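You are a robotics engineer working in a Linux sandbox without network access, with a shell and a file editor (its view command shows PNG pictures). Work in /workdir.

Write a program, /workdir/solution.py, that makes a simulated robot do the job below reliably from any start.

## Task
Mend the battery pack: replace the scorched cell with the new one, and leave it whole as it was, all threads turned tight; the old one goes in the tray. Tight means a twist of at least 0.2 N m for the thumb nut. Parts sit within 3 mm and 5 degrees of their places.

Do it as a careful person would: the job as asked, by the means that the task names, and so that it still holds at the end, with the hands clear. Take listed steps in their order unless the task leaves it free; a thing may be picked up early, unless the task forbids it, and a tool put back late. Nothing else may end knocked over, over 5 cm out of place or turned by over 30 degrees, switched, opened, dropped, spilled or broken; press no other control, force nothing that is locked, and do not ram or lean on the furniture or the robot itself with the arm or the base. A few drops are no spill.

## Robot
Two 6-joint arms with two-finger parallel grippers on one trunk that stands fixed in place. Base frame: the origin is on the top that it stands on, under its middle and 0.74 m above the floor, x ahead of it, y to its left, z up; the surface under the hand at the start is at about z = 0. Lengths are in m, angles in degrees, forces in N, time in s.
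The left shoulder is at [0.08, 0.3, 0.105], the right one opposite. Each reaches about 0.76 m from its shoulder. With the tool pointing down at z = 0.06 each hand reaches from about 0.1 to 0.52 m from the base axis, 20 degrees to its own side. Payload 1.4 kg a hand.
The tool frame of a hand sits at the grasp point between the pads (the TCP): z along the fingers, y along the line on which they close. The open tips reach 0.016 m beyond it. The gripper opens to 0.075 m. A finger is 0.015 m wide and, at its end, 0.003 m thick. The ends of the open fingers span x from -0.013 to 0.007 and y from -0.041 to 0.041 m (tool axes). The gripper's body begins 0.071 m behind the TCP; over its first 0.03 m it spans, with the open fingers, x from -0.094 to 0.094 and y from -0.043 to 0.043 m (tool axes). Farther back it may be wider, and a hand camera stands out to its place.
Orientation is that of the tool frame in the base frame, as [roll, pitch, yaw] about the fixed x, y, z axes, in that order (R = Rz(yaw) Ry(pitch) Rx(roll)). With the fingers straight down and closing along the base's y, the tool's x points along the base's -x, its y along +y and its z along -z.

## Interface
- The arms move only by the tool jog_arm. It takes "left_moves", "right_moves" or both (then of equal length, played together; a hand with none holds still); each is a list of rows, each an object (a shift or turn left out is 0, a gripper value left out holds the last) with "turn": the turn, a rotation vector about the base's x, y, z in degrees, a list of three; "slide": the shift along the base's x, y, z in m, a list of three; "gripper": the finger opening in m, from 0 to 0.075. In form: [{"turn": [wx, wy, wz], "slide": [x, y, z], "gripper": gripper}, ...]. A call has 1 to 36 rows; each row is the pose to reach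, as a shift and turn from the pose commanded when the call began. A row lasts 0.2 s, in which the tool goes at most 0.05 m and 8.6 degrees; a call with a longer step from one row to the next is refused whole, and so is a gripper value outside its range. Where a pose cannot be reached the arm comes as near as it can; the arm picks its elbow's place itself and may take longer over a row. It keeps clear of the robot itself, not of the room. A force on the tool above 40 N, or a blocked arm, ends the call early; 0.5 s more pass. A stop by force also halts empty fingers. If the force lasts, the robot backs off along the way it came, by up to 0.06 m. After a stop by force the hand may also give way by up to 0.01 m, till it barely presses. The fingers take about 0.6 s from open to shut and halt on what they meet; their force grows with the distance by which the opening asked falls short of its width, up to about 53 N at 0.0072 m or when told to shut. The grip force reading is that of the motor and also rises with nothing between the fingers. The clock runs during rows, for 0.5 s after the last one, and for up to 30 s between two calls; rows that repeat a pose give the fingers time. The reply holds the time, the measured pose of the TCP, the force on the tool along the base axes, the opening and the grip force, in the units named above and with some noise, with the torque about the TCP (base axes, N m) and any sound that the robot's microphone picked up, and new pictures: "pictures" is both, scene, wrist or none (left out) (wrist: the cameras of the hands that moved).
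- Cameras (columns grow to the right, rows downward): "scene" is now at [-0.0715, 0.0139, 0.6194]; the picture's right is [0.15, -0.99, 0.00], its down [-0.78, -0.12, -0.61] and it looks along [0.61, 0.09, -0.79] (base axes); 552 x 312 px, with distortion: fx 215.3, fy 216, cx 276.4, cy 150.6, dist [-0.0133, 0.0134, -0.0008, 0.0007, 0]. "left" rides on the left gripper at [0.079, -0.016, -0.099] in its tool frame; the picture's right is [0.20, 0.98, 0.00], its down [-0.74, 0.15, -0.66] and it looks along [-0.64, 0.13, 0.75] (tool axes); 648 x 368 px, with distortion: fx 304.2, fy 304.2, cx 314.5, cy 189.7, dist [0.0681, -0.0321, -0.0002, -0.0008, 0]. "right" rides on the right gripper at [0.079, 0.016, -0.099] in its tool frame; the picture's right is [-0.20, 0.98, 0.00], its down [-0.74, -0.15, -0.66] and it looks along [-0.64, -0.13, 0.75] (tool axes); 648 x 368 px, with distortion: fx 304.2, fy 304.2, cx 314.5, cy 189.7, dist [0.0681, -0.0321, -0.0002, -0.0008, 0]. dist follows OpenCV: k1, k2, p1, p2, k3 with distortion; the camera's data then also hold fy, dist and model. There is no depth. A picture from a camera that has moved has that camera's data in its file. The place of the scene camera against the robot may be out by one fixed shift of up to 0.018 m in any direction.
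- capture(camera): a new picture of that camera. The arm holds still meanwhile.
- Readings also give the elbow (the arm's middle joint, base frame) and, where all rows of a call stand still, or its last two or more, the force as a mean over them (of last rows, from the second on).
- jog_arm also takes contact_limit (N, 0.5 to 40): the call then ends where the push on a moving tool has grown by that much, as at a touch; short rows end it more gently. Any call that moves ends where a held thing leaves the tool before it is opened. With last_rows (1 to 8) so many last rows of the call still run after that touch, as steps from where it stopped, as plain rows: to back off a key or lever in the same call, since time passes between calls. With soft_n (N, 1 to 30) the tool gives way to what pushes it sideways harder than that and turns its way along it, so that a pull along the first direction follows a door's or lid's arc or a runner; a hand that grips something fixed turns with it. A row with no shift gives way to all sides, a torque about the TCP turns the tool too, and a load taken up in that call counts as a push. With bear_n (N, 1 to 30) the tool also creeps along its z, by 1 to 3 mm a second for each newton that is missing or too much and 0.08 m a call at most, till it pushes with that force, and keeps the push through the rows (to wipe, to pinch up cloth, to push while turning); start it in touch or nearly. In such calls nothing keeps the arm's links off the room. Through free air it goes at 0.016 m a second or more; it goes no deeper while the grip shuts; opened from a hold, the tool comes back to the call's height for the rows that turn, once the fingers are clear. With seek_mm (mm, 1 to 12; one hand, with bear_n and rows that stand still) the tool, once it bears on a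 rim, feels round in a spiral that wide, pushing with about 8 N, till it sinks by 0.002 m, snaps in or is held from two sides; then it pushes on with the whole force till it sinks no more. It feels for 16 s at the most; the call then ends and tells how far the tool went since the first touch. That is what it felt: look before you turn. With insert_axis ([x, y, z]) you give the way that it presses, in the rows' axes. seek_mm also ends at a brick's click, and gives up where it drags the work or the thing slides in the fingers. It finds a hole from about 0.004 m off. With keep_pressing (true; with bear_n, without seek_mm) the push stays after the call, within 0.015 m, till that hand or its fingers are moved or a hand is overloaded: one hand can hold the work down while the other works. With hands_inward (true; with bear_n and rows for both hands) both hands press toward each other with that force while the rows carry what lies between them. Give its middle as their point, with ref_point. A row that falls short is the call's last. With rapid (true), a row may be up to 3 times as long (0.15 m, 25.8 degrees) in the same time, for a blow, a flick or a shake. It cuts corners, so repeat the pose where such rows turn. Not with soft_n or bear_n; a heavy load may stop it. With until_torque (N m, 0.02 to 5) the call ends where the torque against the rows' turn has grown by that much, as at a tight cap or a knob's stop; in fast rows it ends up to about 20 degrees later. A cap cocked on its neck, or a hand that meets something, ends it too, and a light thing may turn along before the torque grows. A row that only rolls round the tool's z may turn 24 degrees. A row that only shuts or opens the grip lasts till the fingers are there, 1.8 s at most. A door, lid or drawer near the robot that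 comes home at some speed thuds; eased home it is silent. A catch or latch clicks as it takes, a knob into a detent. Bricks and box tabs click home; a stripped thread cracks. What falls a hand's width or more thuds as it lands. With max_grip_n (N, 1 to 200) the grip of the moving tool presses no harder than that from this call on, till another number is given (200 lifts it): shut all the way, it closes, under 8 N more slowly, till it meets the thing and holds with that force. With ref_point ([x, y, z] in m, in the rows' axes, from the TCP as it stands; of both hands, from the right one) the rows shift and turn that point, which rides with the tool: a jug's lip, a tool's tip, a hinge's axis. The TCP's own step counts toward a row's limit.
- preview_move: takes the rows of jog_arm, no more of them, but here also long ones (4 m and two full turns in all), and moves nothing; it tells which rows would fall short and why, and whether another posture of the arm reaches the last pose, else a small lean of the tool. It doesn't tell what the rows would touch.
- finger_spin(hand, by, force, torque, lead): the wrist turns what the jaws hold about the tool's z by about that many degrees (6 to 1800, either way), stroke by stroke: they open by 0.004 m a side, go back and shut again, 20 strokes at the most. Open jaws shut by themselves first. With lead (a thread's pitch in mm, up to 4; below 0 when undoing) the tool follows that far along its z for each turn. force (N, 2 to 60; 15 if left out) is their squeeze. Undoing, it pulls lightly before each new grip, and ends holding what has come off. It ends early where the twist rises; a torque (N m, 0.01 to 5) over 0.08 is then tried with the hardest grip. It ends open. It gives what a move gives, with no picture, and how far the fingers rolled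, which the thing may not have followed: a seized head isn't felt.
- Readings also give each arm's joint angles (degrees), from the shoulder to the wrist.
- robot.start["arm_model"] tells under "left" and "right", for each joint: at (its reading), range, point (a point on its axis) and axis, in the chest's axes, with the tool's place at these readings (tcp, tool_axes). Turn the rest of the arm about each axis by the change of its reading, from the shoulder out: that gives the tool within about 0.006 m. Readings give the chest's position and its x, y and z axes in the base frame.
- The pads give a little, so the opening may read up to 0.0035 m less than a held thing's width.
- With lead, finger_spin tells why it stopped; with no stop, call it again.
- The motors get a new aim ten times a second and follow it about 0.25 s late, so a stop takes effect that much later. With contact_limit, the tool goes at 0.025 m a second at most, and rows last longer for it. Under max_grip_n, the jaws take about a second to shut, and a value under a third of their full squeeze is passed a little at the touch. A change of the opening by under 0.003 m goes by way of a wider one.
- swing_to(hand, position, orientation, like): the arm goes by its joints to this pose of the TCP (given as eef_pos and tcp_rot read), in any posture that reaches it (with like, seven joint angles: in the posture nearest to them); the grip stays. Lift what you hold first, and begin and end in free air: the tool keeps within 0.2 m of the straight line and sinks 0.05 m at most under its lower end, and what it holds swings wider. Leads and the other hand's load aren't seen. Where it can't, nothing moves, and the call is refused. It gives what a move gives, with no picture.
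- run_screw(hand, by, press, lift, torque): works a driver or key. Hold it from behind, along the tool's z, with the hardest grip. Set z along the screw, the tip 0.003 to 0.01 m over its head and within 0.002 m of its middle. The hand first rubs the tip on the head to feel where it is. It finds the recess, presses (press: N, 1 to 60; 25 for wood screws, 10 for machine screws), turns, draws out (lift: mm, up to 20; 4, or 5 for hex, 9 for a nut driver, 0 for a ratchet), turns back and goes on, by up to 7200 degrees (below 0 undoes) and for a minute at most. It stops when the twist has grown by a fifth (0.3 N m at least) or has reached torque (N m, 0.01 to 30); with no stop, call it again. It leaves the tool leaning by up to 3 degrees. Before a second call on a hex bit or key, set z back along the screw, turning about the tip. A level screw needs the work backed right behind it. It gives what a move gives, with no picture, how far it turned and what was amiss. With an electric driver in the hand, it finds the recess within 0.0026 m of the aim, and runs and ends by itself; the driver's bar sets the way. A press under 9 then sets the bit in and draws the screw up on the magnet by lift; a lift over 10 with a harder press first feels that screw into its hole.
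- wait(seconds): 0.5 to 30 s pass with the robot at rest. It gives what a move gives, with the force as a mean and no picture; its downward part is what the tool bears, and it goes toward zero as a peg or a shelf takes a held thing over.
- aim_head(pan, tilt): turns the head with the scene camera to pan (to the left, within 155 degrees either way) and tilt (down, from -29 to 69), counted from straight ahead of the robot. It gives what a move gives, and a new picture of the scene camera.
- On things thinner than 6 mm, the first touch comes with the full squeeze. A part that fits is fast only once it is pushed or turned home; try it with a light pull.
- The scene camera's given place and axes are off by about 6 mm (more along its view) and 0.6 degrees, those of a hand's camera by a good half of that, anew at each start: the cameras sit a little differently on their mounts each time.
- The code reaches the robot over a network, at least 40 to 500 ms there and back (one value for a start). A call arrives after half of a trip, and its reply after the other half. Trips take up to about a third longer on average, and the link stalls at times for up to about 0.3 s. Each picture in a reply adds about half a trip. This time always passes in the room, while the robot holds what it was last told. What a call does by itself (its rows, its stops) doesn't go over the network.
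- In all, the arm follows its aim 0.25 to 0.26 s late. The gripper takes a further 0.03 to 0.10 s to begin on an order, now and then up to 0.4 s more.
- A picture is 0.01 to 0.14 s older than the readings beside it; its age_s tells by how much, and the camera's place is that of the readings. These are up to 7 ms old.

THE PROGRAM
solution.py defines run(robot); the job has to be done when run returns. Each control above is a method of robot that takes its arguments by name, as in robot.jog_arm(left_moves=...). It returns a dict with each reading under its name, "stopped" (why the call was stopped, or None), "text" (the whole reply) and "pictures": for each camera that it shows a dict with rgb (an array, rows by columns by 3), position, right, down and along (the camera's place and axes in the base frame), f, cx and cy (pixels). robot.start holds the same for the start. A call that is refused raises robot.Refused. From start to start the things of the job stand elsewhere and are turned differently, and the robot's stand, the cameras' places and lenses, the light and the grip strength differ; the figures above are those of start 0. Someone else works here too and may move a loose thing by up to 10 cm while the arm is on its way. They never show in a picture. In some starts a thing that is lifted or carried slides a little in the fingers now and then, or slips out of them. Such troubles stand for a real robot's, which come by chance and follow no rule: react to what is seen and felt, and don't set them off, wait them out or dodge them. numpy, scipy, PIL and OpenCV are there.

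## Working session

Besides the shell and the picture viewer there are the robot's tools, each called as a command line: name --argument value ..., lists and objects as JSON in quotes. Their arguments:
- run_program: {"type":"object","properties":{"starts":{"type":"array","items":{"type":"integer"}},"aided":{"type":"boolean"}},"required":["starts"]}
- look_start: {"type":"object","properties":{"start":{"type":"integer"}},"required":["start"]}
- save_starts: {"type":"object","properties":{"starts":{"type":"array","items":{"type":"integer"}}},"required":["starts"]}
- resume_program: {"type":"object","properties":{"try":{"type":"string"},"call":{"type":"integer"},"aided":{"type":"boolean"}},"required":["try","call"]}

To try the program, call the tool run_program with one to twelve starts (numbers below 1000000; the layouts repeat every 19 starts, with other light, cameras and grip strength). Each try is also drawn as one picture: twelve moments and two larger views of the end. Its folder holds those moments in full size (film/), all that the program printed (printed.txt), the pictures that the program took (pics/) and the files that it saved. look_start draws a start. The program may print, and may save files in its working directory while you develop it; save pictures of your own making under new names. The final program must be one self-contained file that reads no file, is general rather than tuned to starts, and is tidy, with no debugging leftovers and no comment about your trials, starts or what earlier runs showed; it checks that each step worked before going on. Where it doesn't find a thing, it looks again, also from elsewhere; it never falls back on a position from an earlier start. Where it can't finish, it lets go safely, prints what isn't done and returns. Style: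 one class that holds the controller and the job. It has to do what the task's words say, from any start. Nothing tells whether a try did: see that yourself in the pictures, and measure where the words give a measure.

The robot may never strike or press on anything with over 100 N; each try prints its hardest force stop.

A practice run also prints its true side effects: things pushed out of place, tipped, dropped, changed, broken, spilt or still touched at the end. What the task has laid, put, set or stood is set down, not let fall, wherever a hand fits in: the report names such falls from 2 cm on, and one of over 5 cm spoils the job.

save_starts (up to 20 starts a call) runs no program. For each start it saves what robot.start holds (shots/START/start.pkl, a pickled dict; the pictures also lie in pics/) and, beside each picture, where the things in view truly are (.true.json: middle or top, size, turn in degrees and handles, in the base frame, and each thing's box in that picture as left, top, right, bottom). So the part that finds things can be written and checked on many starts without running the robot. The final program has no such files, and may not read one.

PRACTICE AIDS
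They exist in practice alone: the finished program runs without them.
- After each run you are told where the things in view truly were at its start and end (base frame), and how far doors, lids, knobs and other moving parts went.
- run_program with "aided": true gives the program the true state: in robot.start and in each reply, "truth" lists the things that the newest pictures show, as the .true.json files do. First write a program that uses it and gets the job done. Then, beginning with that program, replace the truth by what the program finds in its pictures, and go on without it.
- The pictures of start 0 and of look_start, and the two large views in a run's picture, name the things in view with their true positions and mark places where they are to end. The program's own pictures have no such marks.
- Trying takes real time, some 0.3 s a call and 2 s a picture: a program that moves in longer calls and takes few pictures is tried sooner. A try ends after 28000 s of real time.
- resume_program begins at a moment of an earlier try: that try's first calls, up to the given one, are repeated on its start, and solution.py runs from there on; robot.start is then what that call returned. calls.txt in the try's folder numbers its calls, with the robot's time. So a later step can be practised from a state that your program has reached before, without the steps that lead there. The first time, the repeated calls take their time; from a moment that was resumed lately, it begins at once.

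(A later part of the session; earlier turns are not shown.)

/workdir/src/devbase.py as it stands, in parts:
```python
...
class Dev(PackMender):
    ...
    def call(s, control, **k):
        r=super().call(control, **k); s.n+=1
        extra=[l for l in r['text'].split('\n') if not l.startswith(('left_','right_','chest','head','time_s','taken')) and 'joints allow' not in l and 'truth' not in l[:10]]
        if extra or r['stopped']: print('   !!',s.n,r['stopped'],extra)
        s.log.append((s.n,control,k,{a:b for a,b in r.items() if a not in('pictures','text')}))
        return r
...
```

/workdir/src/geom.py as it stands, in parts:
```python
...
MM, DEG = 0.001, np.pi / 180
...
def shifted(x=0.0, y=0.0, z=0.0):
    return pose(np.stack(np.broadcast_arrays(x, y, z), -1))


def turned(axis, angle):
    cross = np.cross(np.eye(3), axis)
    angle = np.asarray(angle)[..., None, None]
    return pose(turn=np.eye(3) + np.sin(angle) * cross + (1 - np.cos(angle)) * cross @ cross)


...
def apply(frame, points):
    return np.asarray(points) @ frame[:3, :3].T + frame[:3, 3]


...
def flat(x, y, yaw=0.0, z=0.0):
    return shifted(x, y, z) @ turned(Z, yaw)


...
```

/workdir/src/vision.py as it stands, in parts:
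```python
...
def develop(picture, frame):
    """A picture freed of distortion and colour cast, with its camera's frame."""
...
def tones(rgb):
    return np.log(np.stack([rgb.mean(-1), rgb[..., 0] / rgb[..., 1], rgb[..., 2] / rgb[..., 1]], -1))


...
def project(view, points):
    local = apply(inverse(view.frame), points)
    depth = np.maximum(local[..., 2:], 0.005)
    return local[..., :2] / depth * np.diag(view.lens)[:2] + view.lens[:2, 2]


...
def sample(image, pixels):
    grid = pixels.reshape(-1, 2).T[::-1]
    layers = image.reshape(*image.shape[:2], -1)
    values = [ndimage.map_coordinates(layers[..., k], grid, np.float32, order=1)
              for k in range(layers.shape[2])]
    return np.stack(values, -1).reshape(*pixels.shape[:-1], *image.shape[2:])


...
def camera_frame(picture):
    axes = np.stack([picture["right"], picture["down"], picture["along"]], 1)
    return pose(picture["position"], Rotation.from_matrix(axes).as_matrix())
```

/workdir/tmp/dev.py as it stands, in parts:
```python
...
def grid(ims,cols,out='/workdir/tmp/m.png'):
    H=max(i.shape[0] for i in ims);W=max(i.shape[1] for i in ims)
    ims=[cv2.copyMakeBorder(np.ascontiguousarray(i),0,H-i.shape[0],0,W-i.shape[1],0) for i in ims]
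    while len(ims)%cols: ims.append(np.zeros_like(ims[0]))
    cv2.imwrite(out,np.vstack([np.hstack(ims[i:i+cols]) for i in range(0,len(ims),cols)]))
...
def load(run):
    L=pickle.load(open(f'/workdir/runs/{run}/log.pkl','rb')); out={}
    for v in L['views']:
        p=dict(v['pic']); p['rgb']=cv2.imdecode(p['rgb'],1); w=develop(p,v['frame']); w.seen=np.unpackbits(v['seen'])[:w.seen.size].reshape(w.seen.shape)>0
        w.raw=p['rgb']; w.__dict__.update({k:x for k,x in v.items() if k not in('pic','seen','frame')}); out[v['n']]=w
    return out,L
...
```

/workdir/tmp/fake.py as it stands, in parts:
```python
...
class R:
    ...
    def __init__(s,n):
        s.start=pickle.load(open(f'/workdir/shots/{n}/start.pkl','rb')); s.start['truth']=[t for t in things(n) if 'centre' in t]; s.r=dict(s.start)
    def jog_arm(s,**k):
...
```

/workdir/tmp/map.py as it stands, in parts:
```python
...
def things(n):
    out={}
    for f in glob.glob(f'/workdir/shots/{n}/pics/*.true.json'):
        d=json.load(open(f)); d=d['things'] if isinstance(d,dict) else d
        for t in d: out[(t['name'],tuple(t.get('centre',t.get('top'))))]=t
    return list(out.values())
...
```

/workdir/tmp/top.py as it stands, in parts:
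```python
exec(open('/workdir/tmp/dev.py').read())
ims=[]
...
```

View /workdir/tmp/m.png

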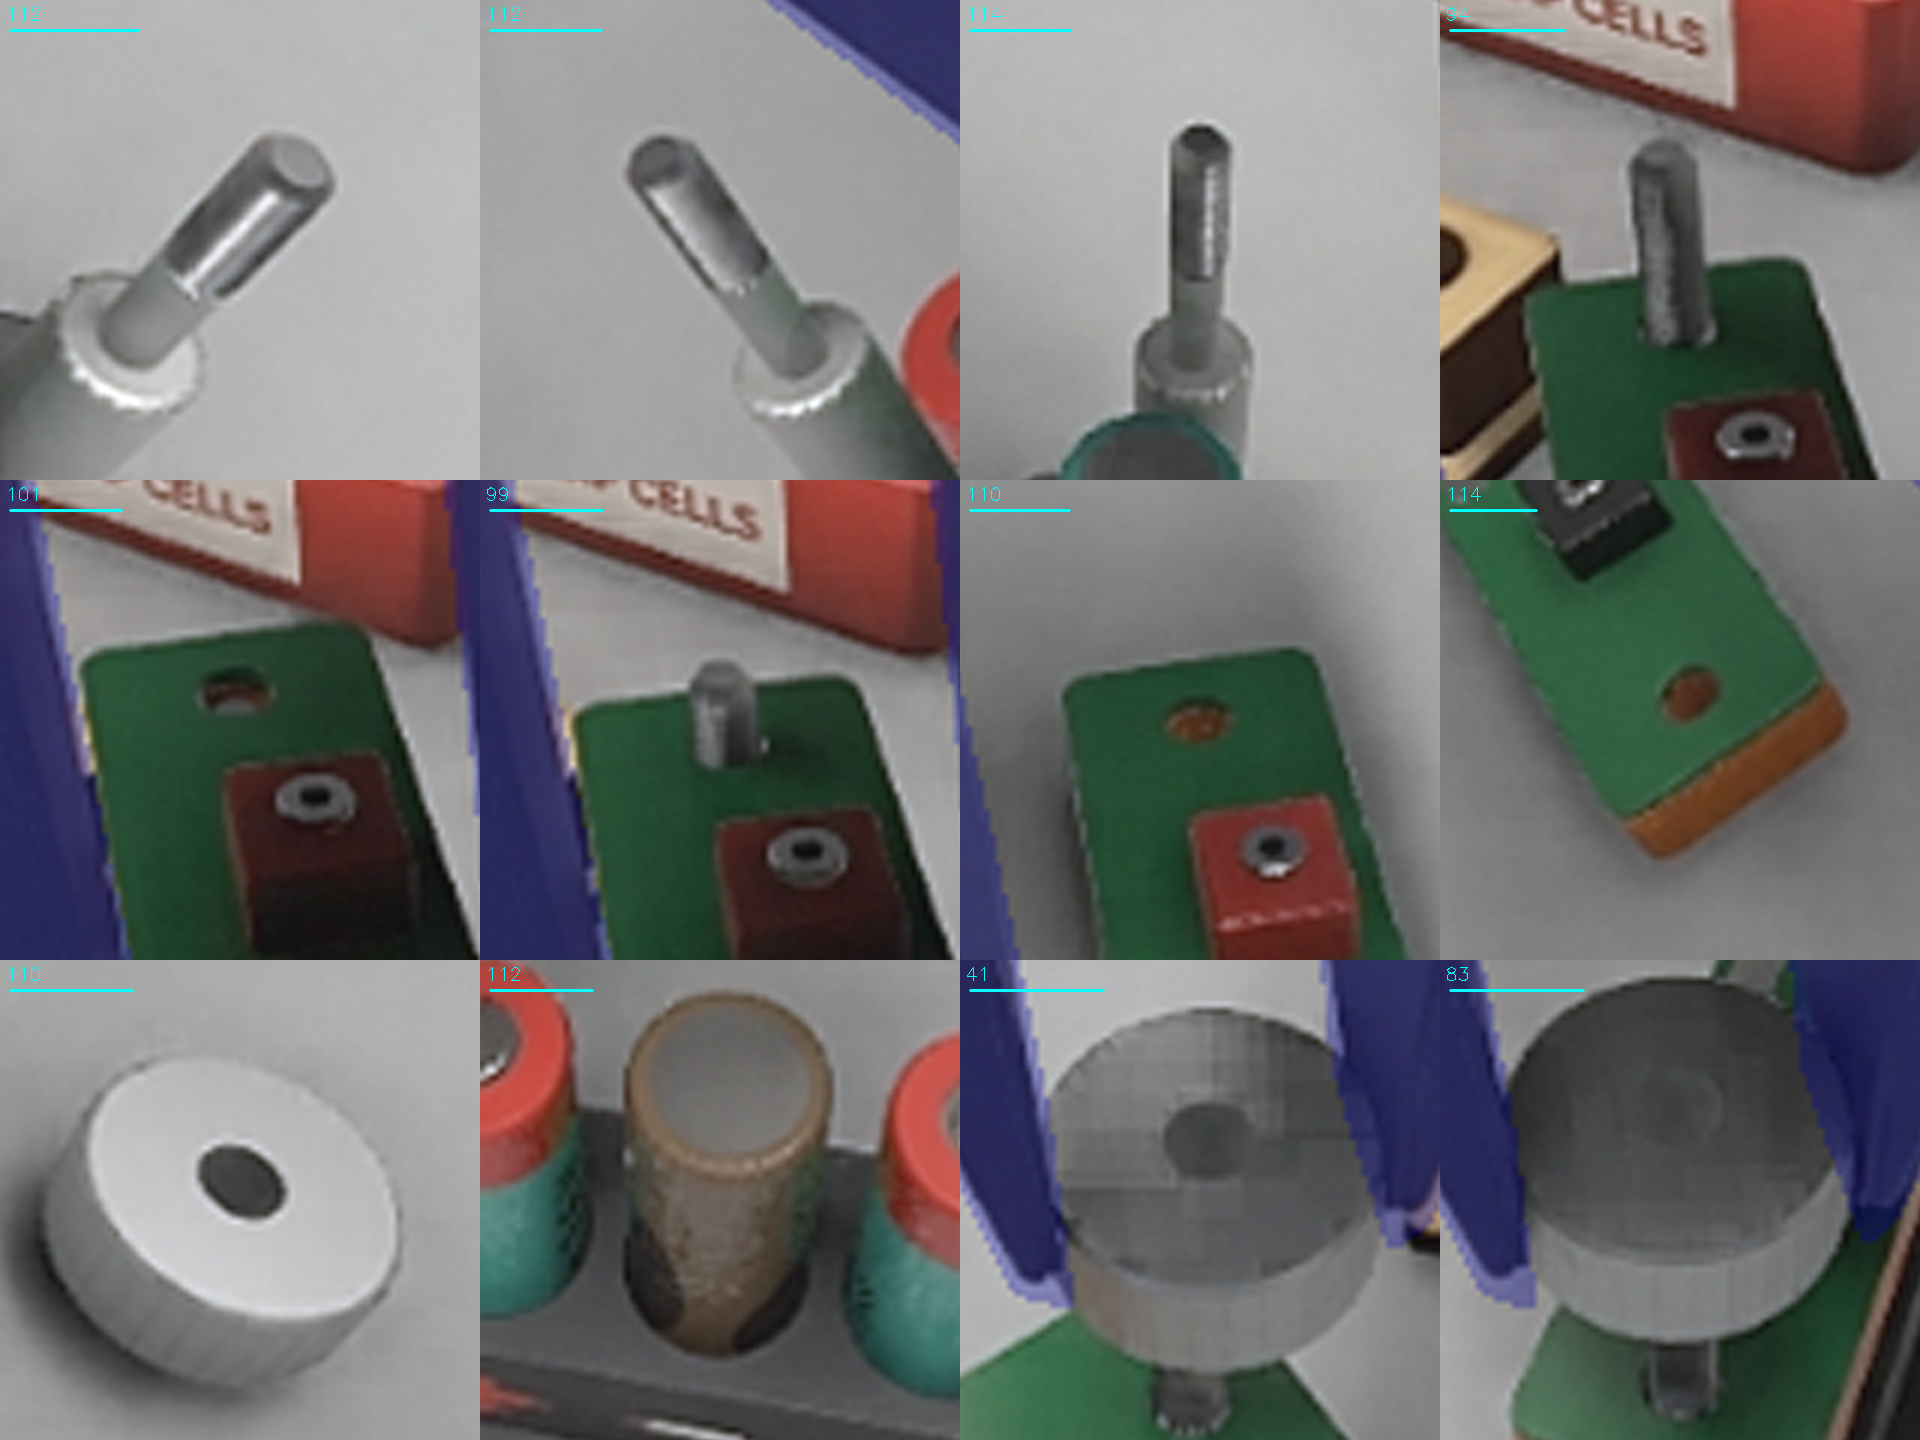

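```bash
cd /workdir; ls shots; python3 - <<'E'
exec(open('/workdir/tmp/dev.py').read())
ims=[]
for n in (0,1,2,4,5,8,11,12,14,15,17,18):
    s=pickle.load(open(f'shots/{n}/start.pkl','rb')); im=s['pictures']['scene']['rgb'][:,::1,::-1].copy(); im=cv2.resize(im,None,fx=1.2,fy=1.2,interpolation=cv2.INTER_CUBIC); cv2.putText(im,str(n),(5,20),0,0.7,(255,255,0),2); ims.append(im)
grid(ims,3); print([k for k in s if k!='pictures'], s['pictures']['scene'].keys())
E
```

```text
0
1
10
11
12
13
14
15
16
17
18
2
3
4
5
6
7
8
9
['stopped', 'text', 'time_s', 'left_eef_pos', 'left_tcp_rot', 'left_contact_force', 'left_ft_torque', 'left_finger_gap', 'left_grasp_force', 'left_joint angles', 'left_elbow', 'right_eef_pos', 'right_tcp_rot', 'right_contact_force', 'right_ft_torque', 'right_finger_gap', 'right_grasp_force', 'right_joint angles', 'right_elbow', 'chest position', 'chest axes', 'head pan, tilt', 'arm_model'] dict_keys(['position', 'right', 'down', 'along', 'f', 'cx', 'cy', 'fy', 'dist', 'model', 'age_s', 'rgb'])
```

View /workdir/tmp/m.png

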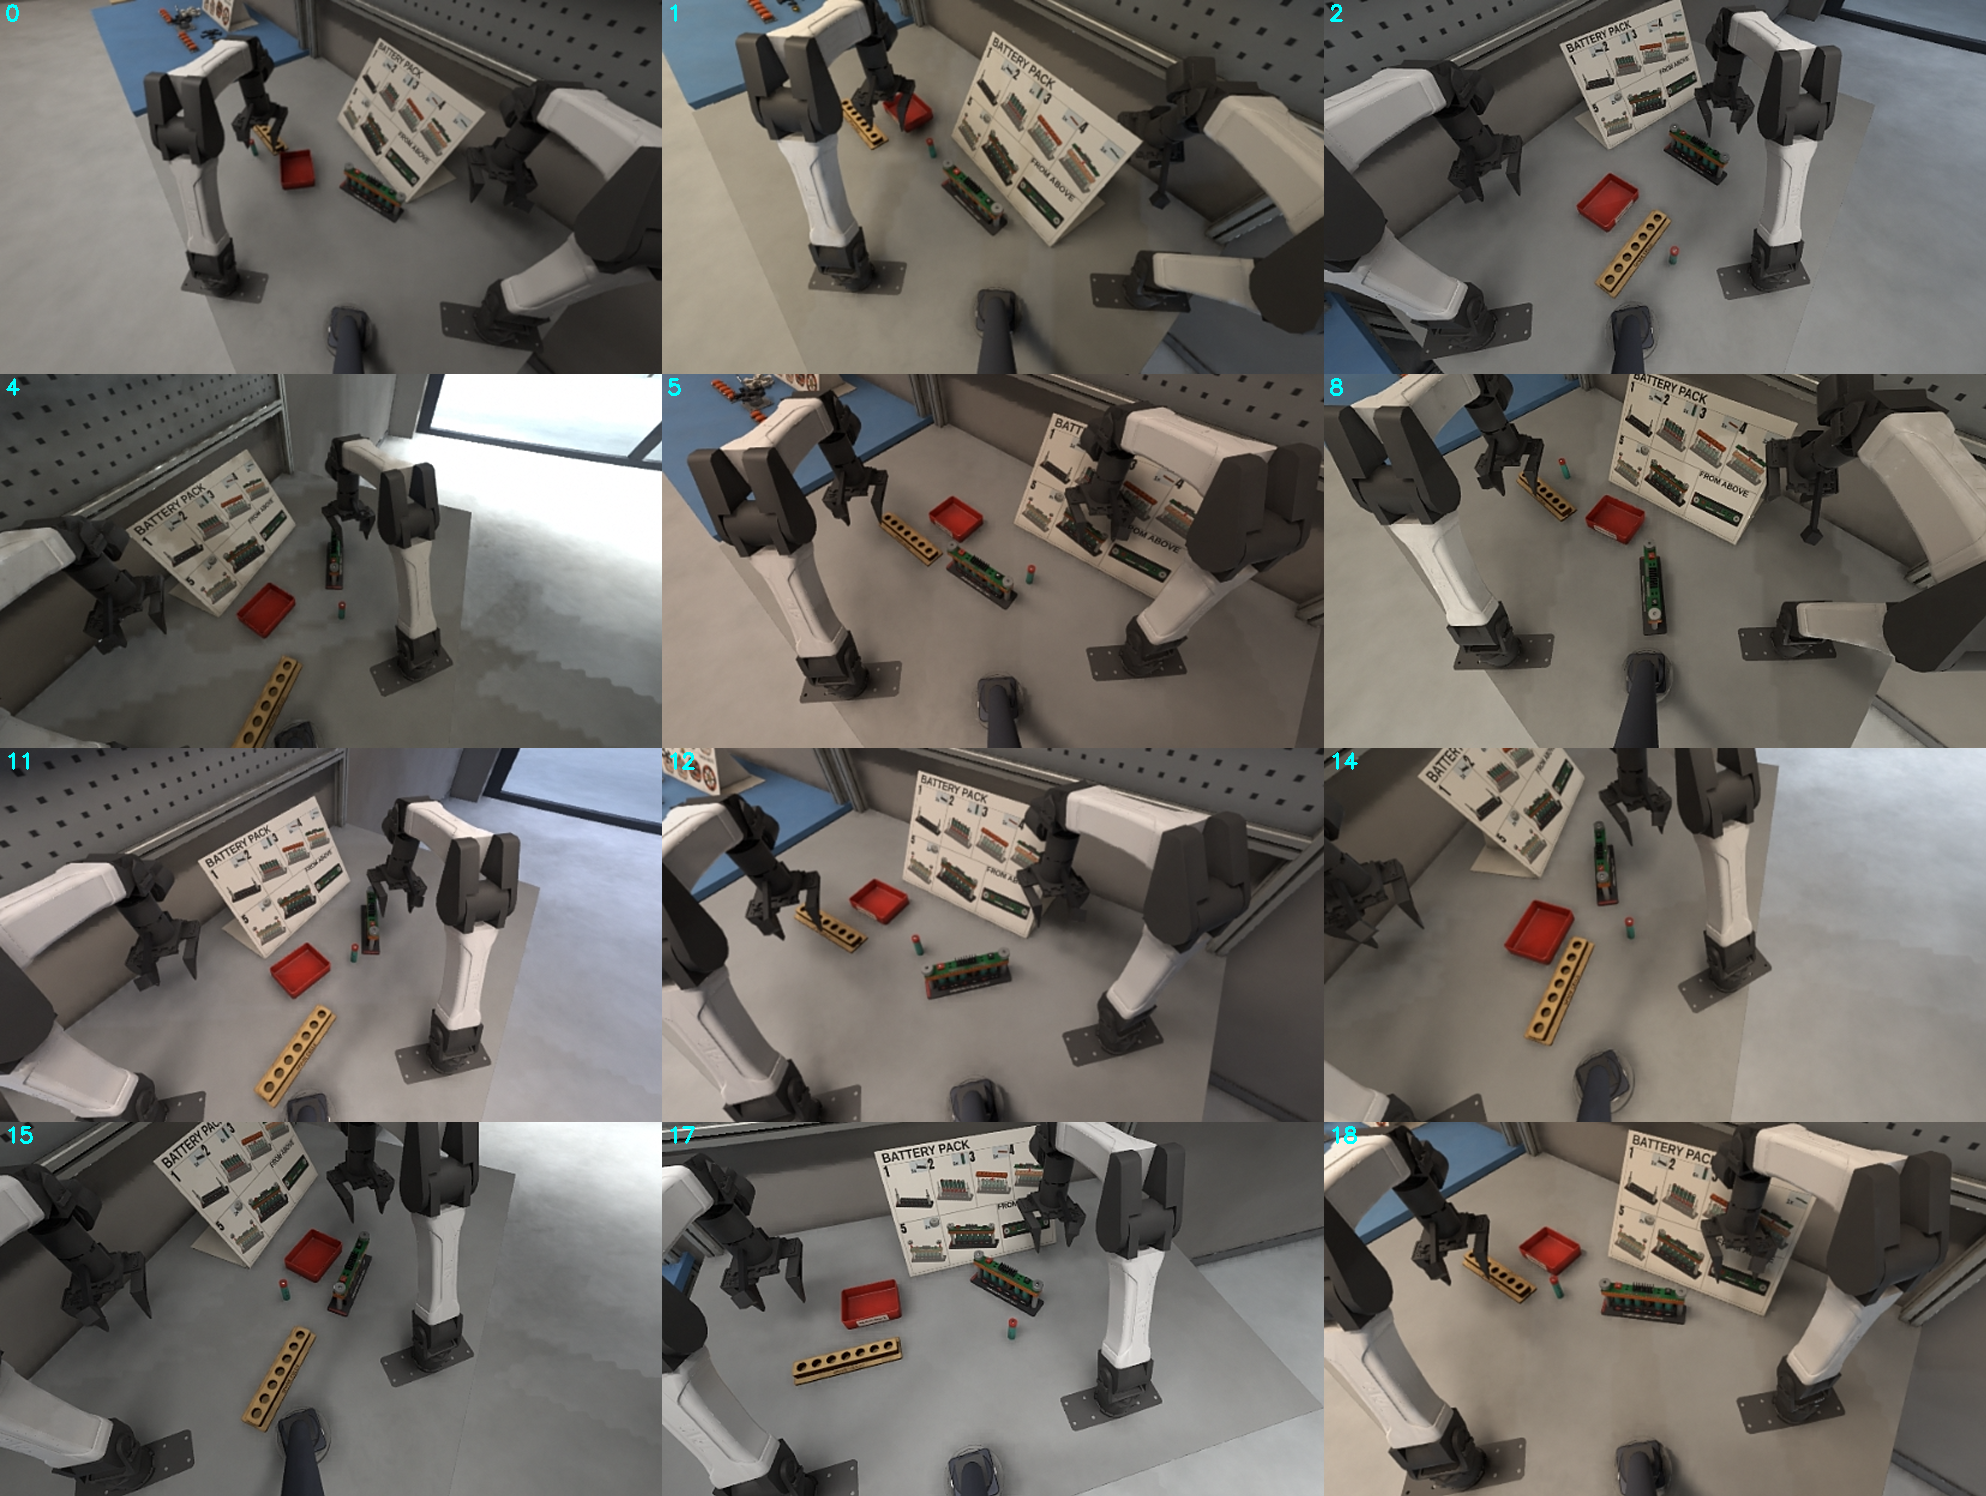

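save_starts --starts '[19,20,21,22,23,24,25,26,27,28,29,30,31,32,33,34,35,36,37]'

```text
shots/19: start.pkl, pics/000_scene.true.json, pics/000_right.true.json, pics/000_left.true.json
shots/20: start.pkl, pics/000_scene.true.json, pics/000_right.true.json, pics/000_left.true.json
shots/21: start.pkl, pics/000_scene.true.json, pics/000_right.true.json, pics/000_left.true.json
shots/22: start.pkl, pics/000_scene.true.json, pics/000_right.true.json, pics/000_left.true.json
shots/23: start.pkl, pics/000_scene.true.json, pics/000_right.true.json, pics/000_left.true.json
shots/24: start.pkl, pics/000_scene.true.json, pics/000_right.true.json, pics/000_left.true.json
shots/25: start.pkl, pics/000_scene.true.json, pics/000_right.true.json, pics/000_left.true.json
shots/26: start.pkl, pics/000_scene.true.json, pics/000_right.true.json, pics/000_left.true.json
shots/27: start.pkl, pics/000_scene.true.json, pics/000_right.true.json, pics/000_left.true.json
shots/28: start.pkl, pics/000_scene.true.json, pics/000_right.true.json, pics/000_left.true.json
shots/29: start.pkl, pics/000_scene.true.json, pics/000_right.true.json, pics/000_left.true.json
shots/30: start.pkl, pics/000_scene.true.json, pics/000_right.true.json, pics/000_left.true.json
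shots/31: start.pkl, pics/000_scene.true.json, pics/000_right.true.json, pics/000_left.true.json
shots/32: start.pkl, pics/000_scene.true.json, pics/000_right.true.json, pics/000_left.true.json
shots/33: start.pkl, pics/000_scene.true.json, pics/000_right.true.json, pics/000_left.true.json
shots/34: start.pkl, pics/000_scene.true.json, pics/000_right.true.json, pics/000_left.true.json
shots/35: start.pkl, pics/000_scene.true.json, pics/000_right.true.json, pics/000_left.true.json
shots/36: start.pkl, pics/000_scene.true.json, pics/000_right.true.json, pics/000_left.true.json
shots/37: start.pkl, pics/000_scene.true.json, pics/000_right.true.json, pics/000_left.true.json
```

```bash
cd /workdir; cat > tmp/t10.py <<'E'
exec(open('/workdir/tmp/dev.py').read())
from map import things
ims=[]
for n in (0,1,2,4,8,11,17,12,16):
    s=pickle.load(open(f'shots/{n}/start.pkl','rb')); p=s['pictures']['scene']; v=develop(p,camera_frame(p))
    t=[t for t in things(n) if t['name']=='leaflet'][0]
    F=flat(*t['centre'][:2],t['yaw']*DEG)@shifted(y=-0.0965)@turned(X,63*DEG)
    u,w=np.meshgrid(np.arange(-250,250),np.arange(340,-40,-1))
    rgb=sample(v.rgb,project(v,apply(F,np.stack([u,w,0*u],-1)*MM)))
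    im=(np.clip(rgb*0.5,0,1)**0.8*255).astype(np.uint8)[:,:,::-1].copy(); cv2.rectangle(im,(40,43),(460,340),(0,255,255),1); ims.append(im)
    to=tones(rgb[60:320,60:440].reshape(-1,3)+1e-3); k=to[:,0]>np.median(to[:,0]); print(n,np.median(to[k],0),t['size'])
grid(ims,3)
E
PYTHONPATH=tmp python3 tmp/t10.py
```

```text
Traceback (most recent call last):
  File "/workdir/tmp/t10.py", line 1, in <module>
    exec(open('/workdir/tmp/dev.py').read())
    ~~~~^^^^^^^^^^^^^^^^^^^^^^^^^^^^^^^^^^^^
  File "<string>", line 2, in <module>
  File "<string>", line 1, in <module>
ModuleNotFoundError: No module named 'cv2'
```

View /workdir/tmp/m.png

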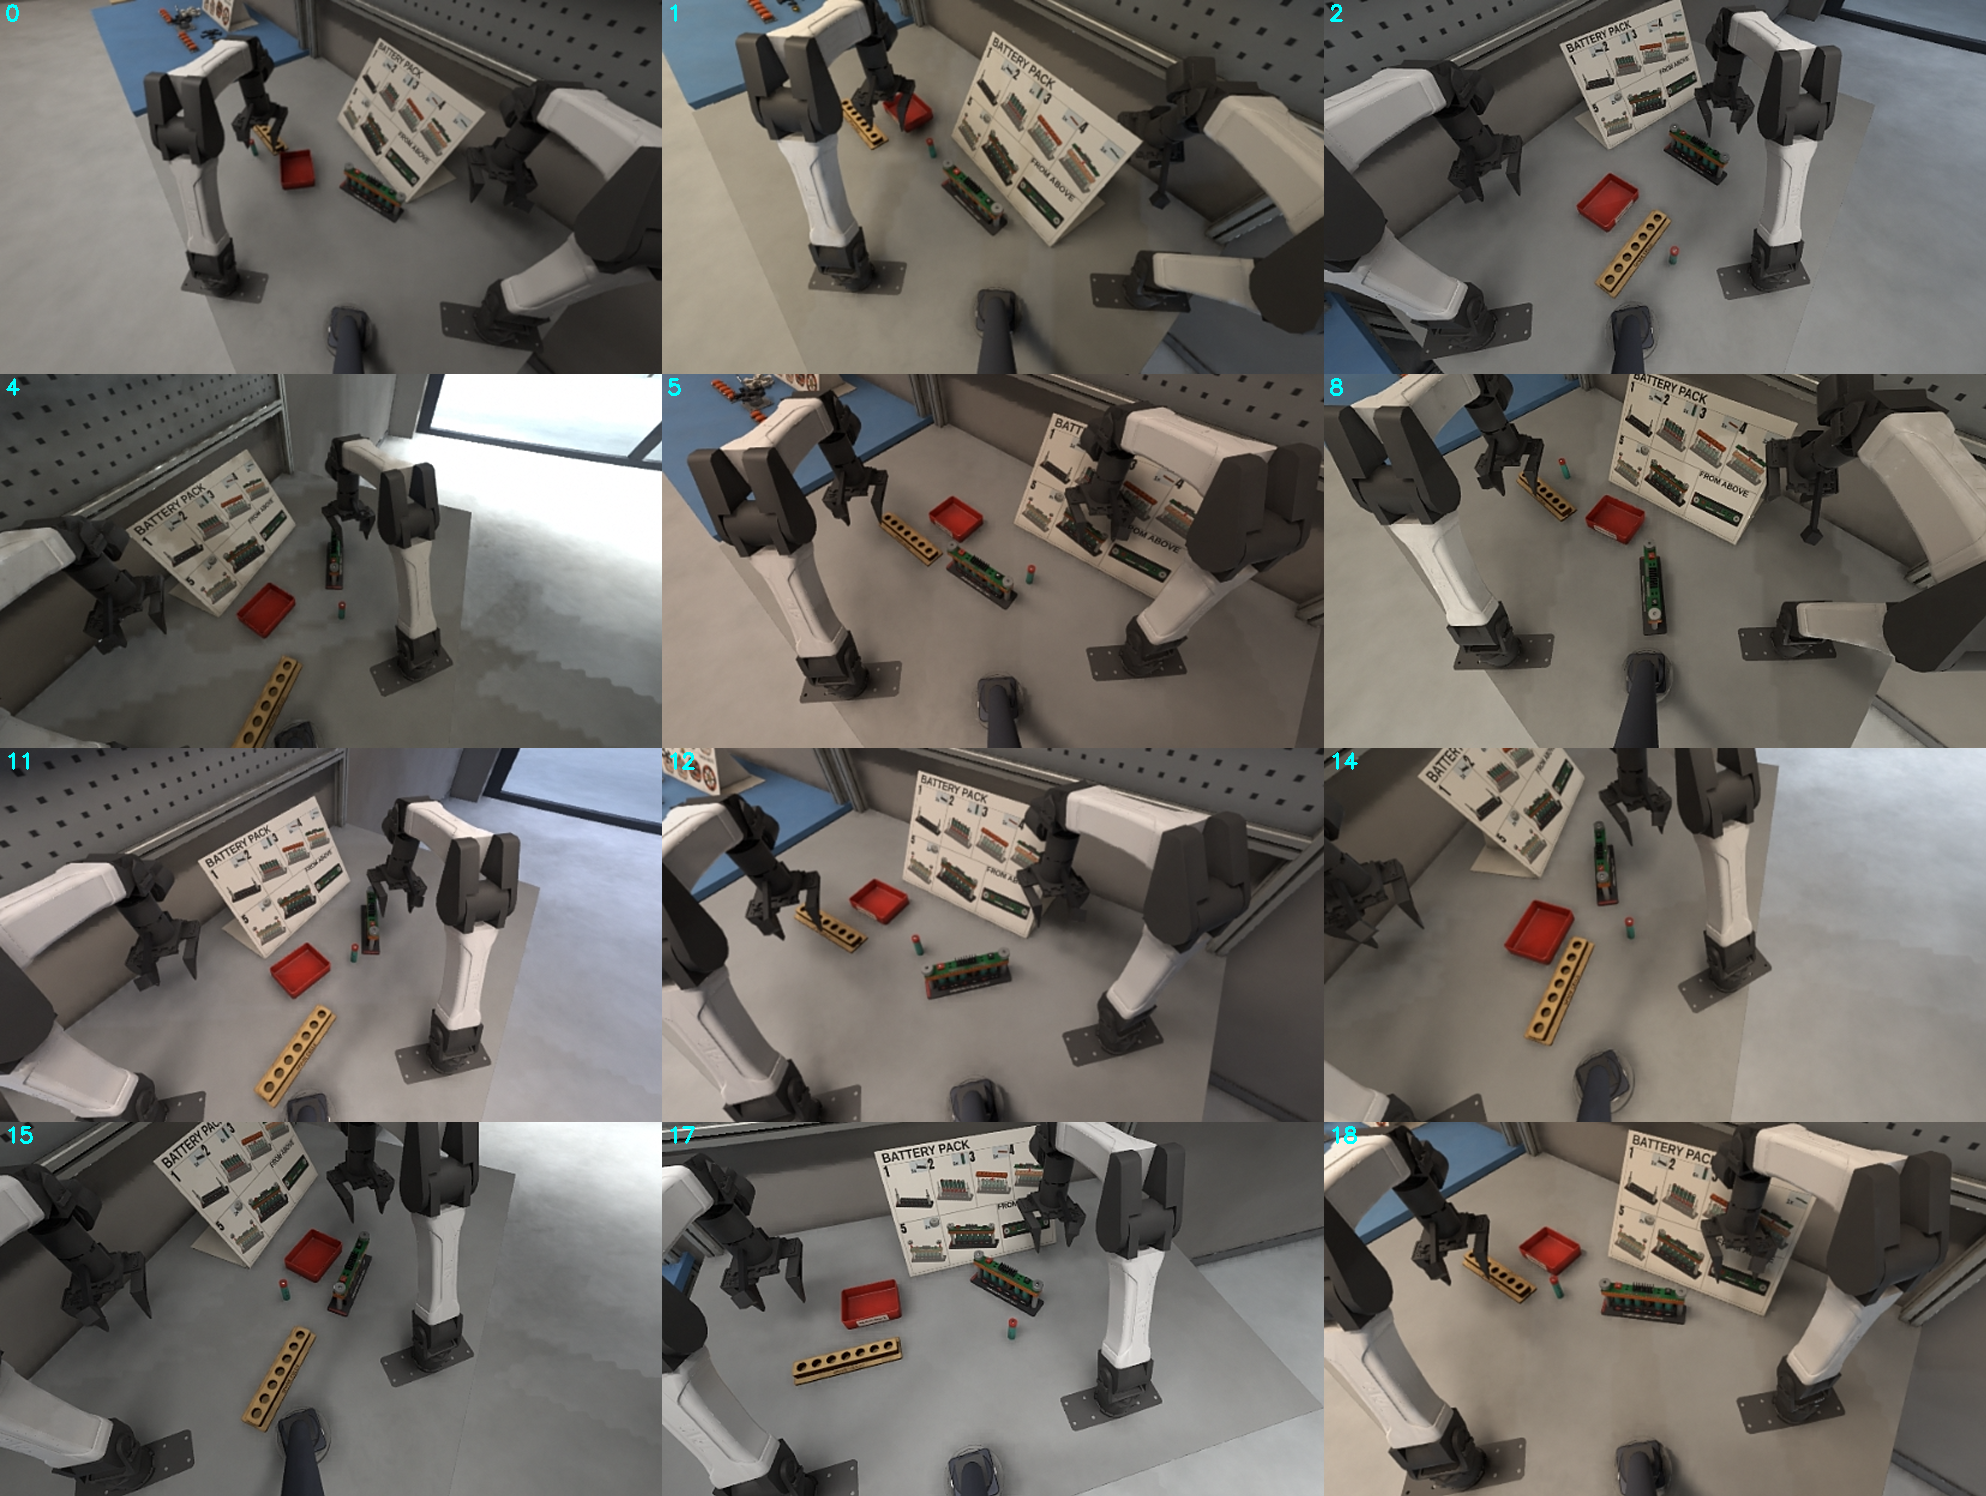

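```bash
cd /workdir; python3 tmp/t10.py
```

```text
0 [ 0.15  0.02 -0.04] [0.42, 0.193, 0.265]
1 [ 0.23  0.03 -0.03] [0.42, 0.193, 0.265]
2 [ 0.22  0.06 -0.08] [0.42, 0.193, 0.265]
4 [ 0.25  0.04 -0.05] [0.42, 0.193, 0.265]
8 [ 0.24  0.02 -0.04] [0.42, 0.193, 0.265]
11 [ 0.18  0.07 -0.05] [0.42, 0.193, 0.265]
17 [ 0.26  0.04 -0.05] [0.42, 0.193, 0.265]
12 [ 0.37  0.02 -0.04] [0.42, 0.193, 0.265]
16 [ 0.24  0.04 -0.05] [0.42, 0.193, 0.265]
```

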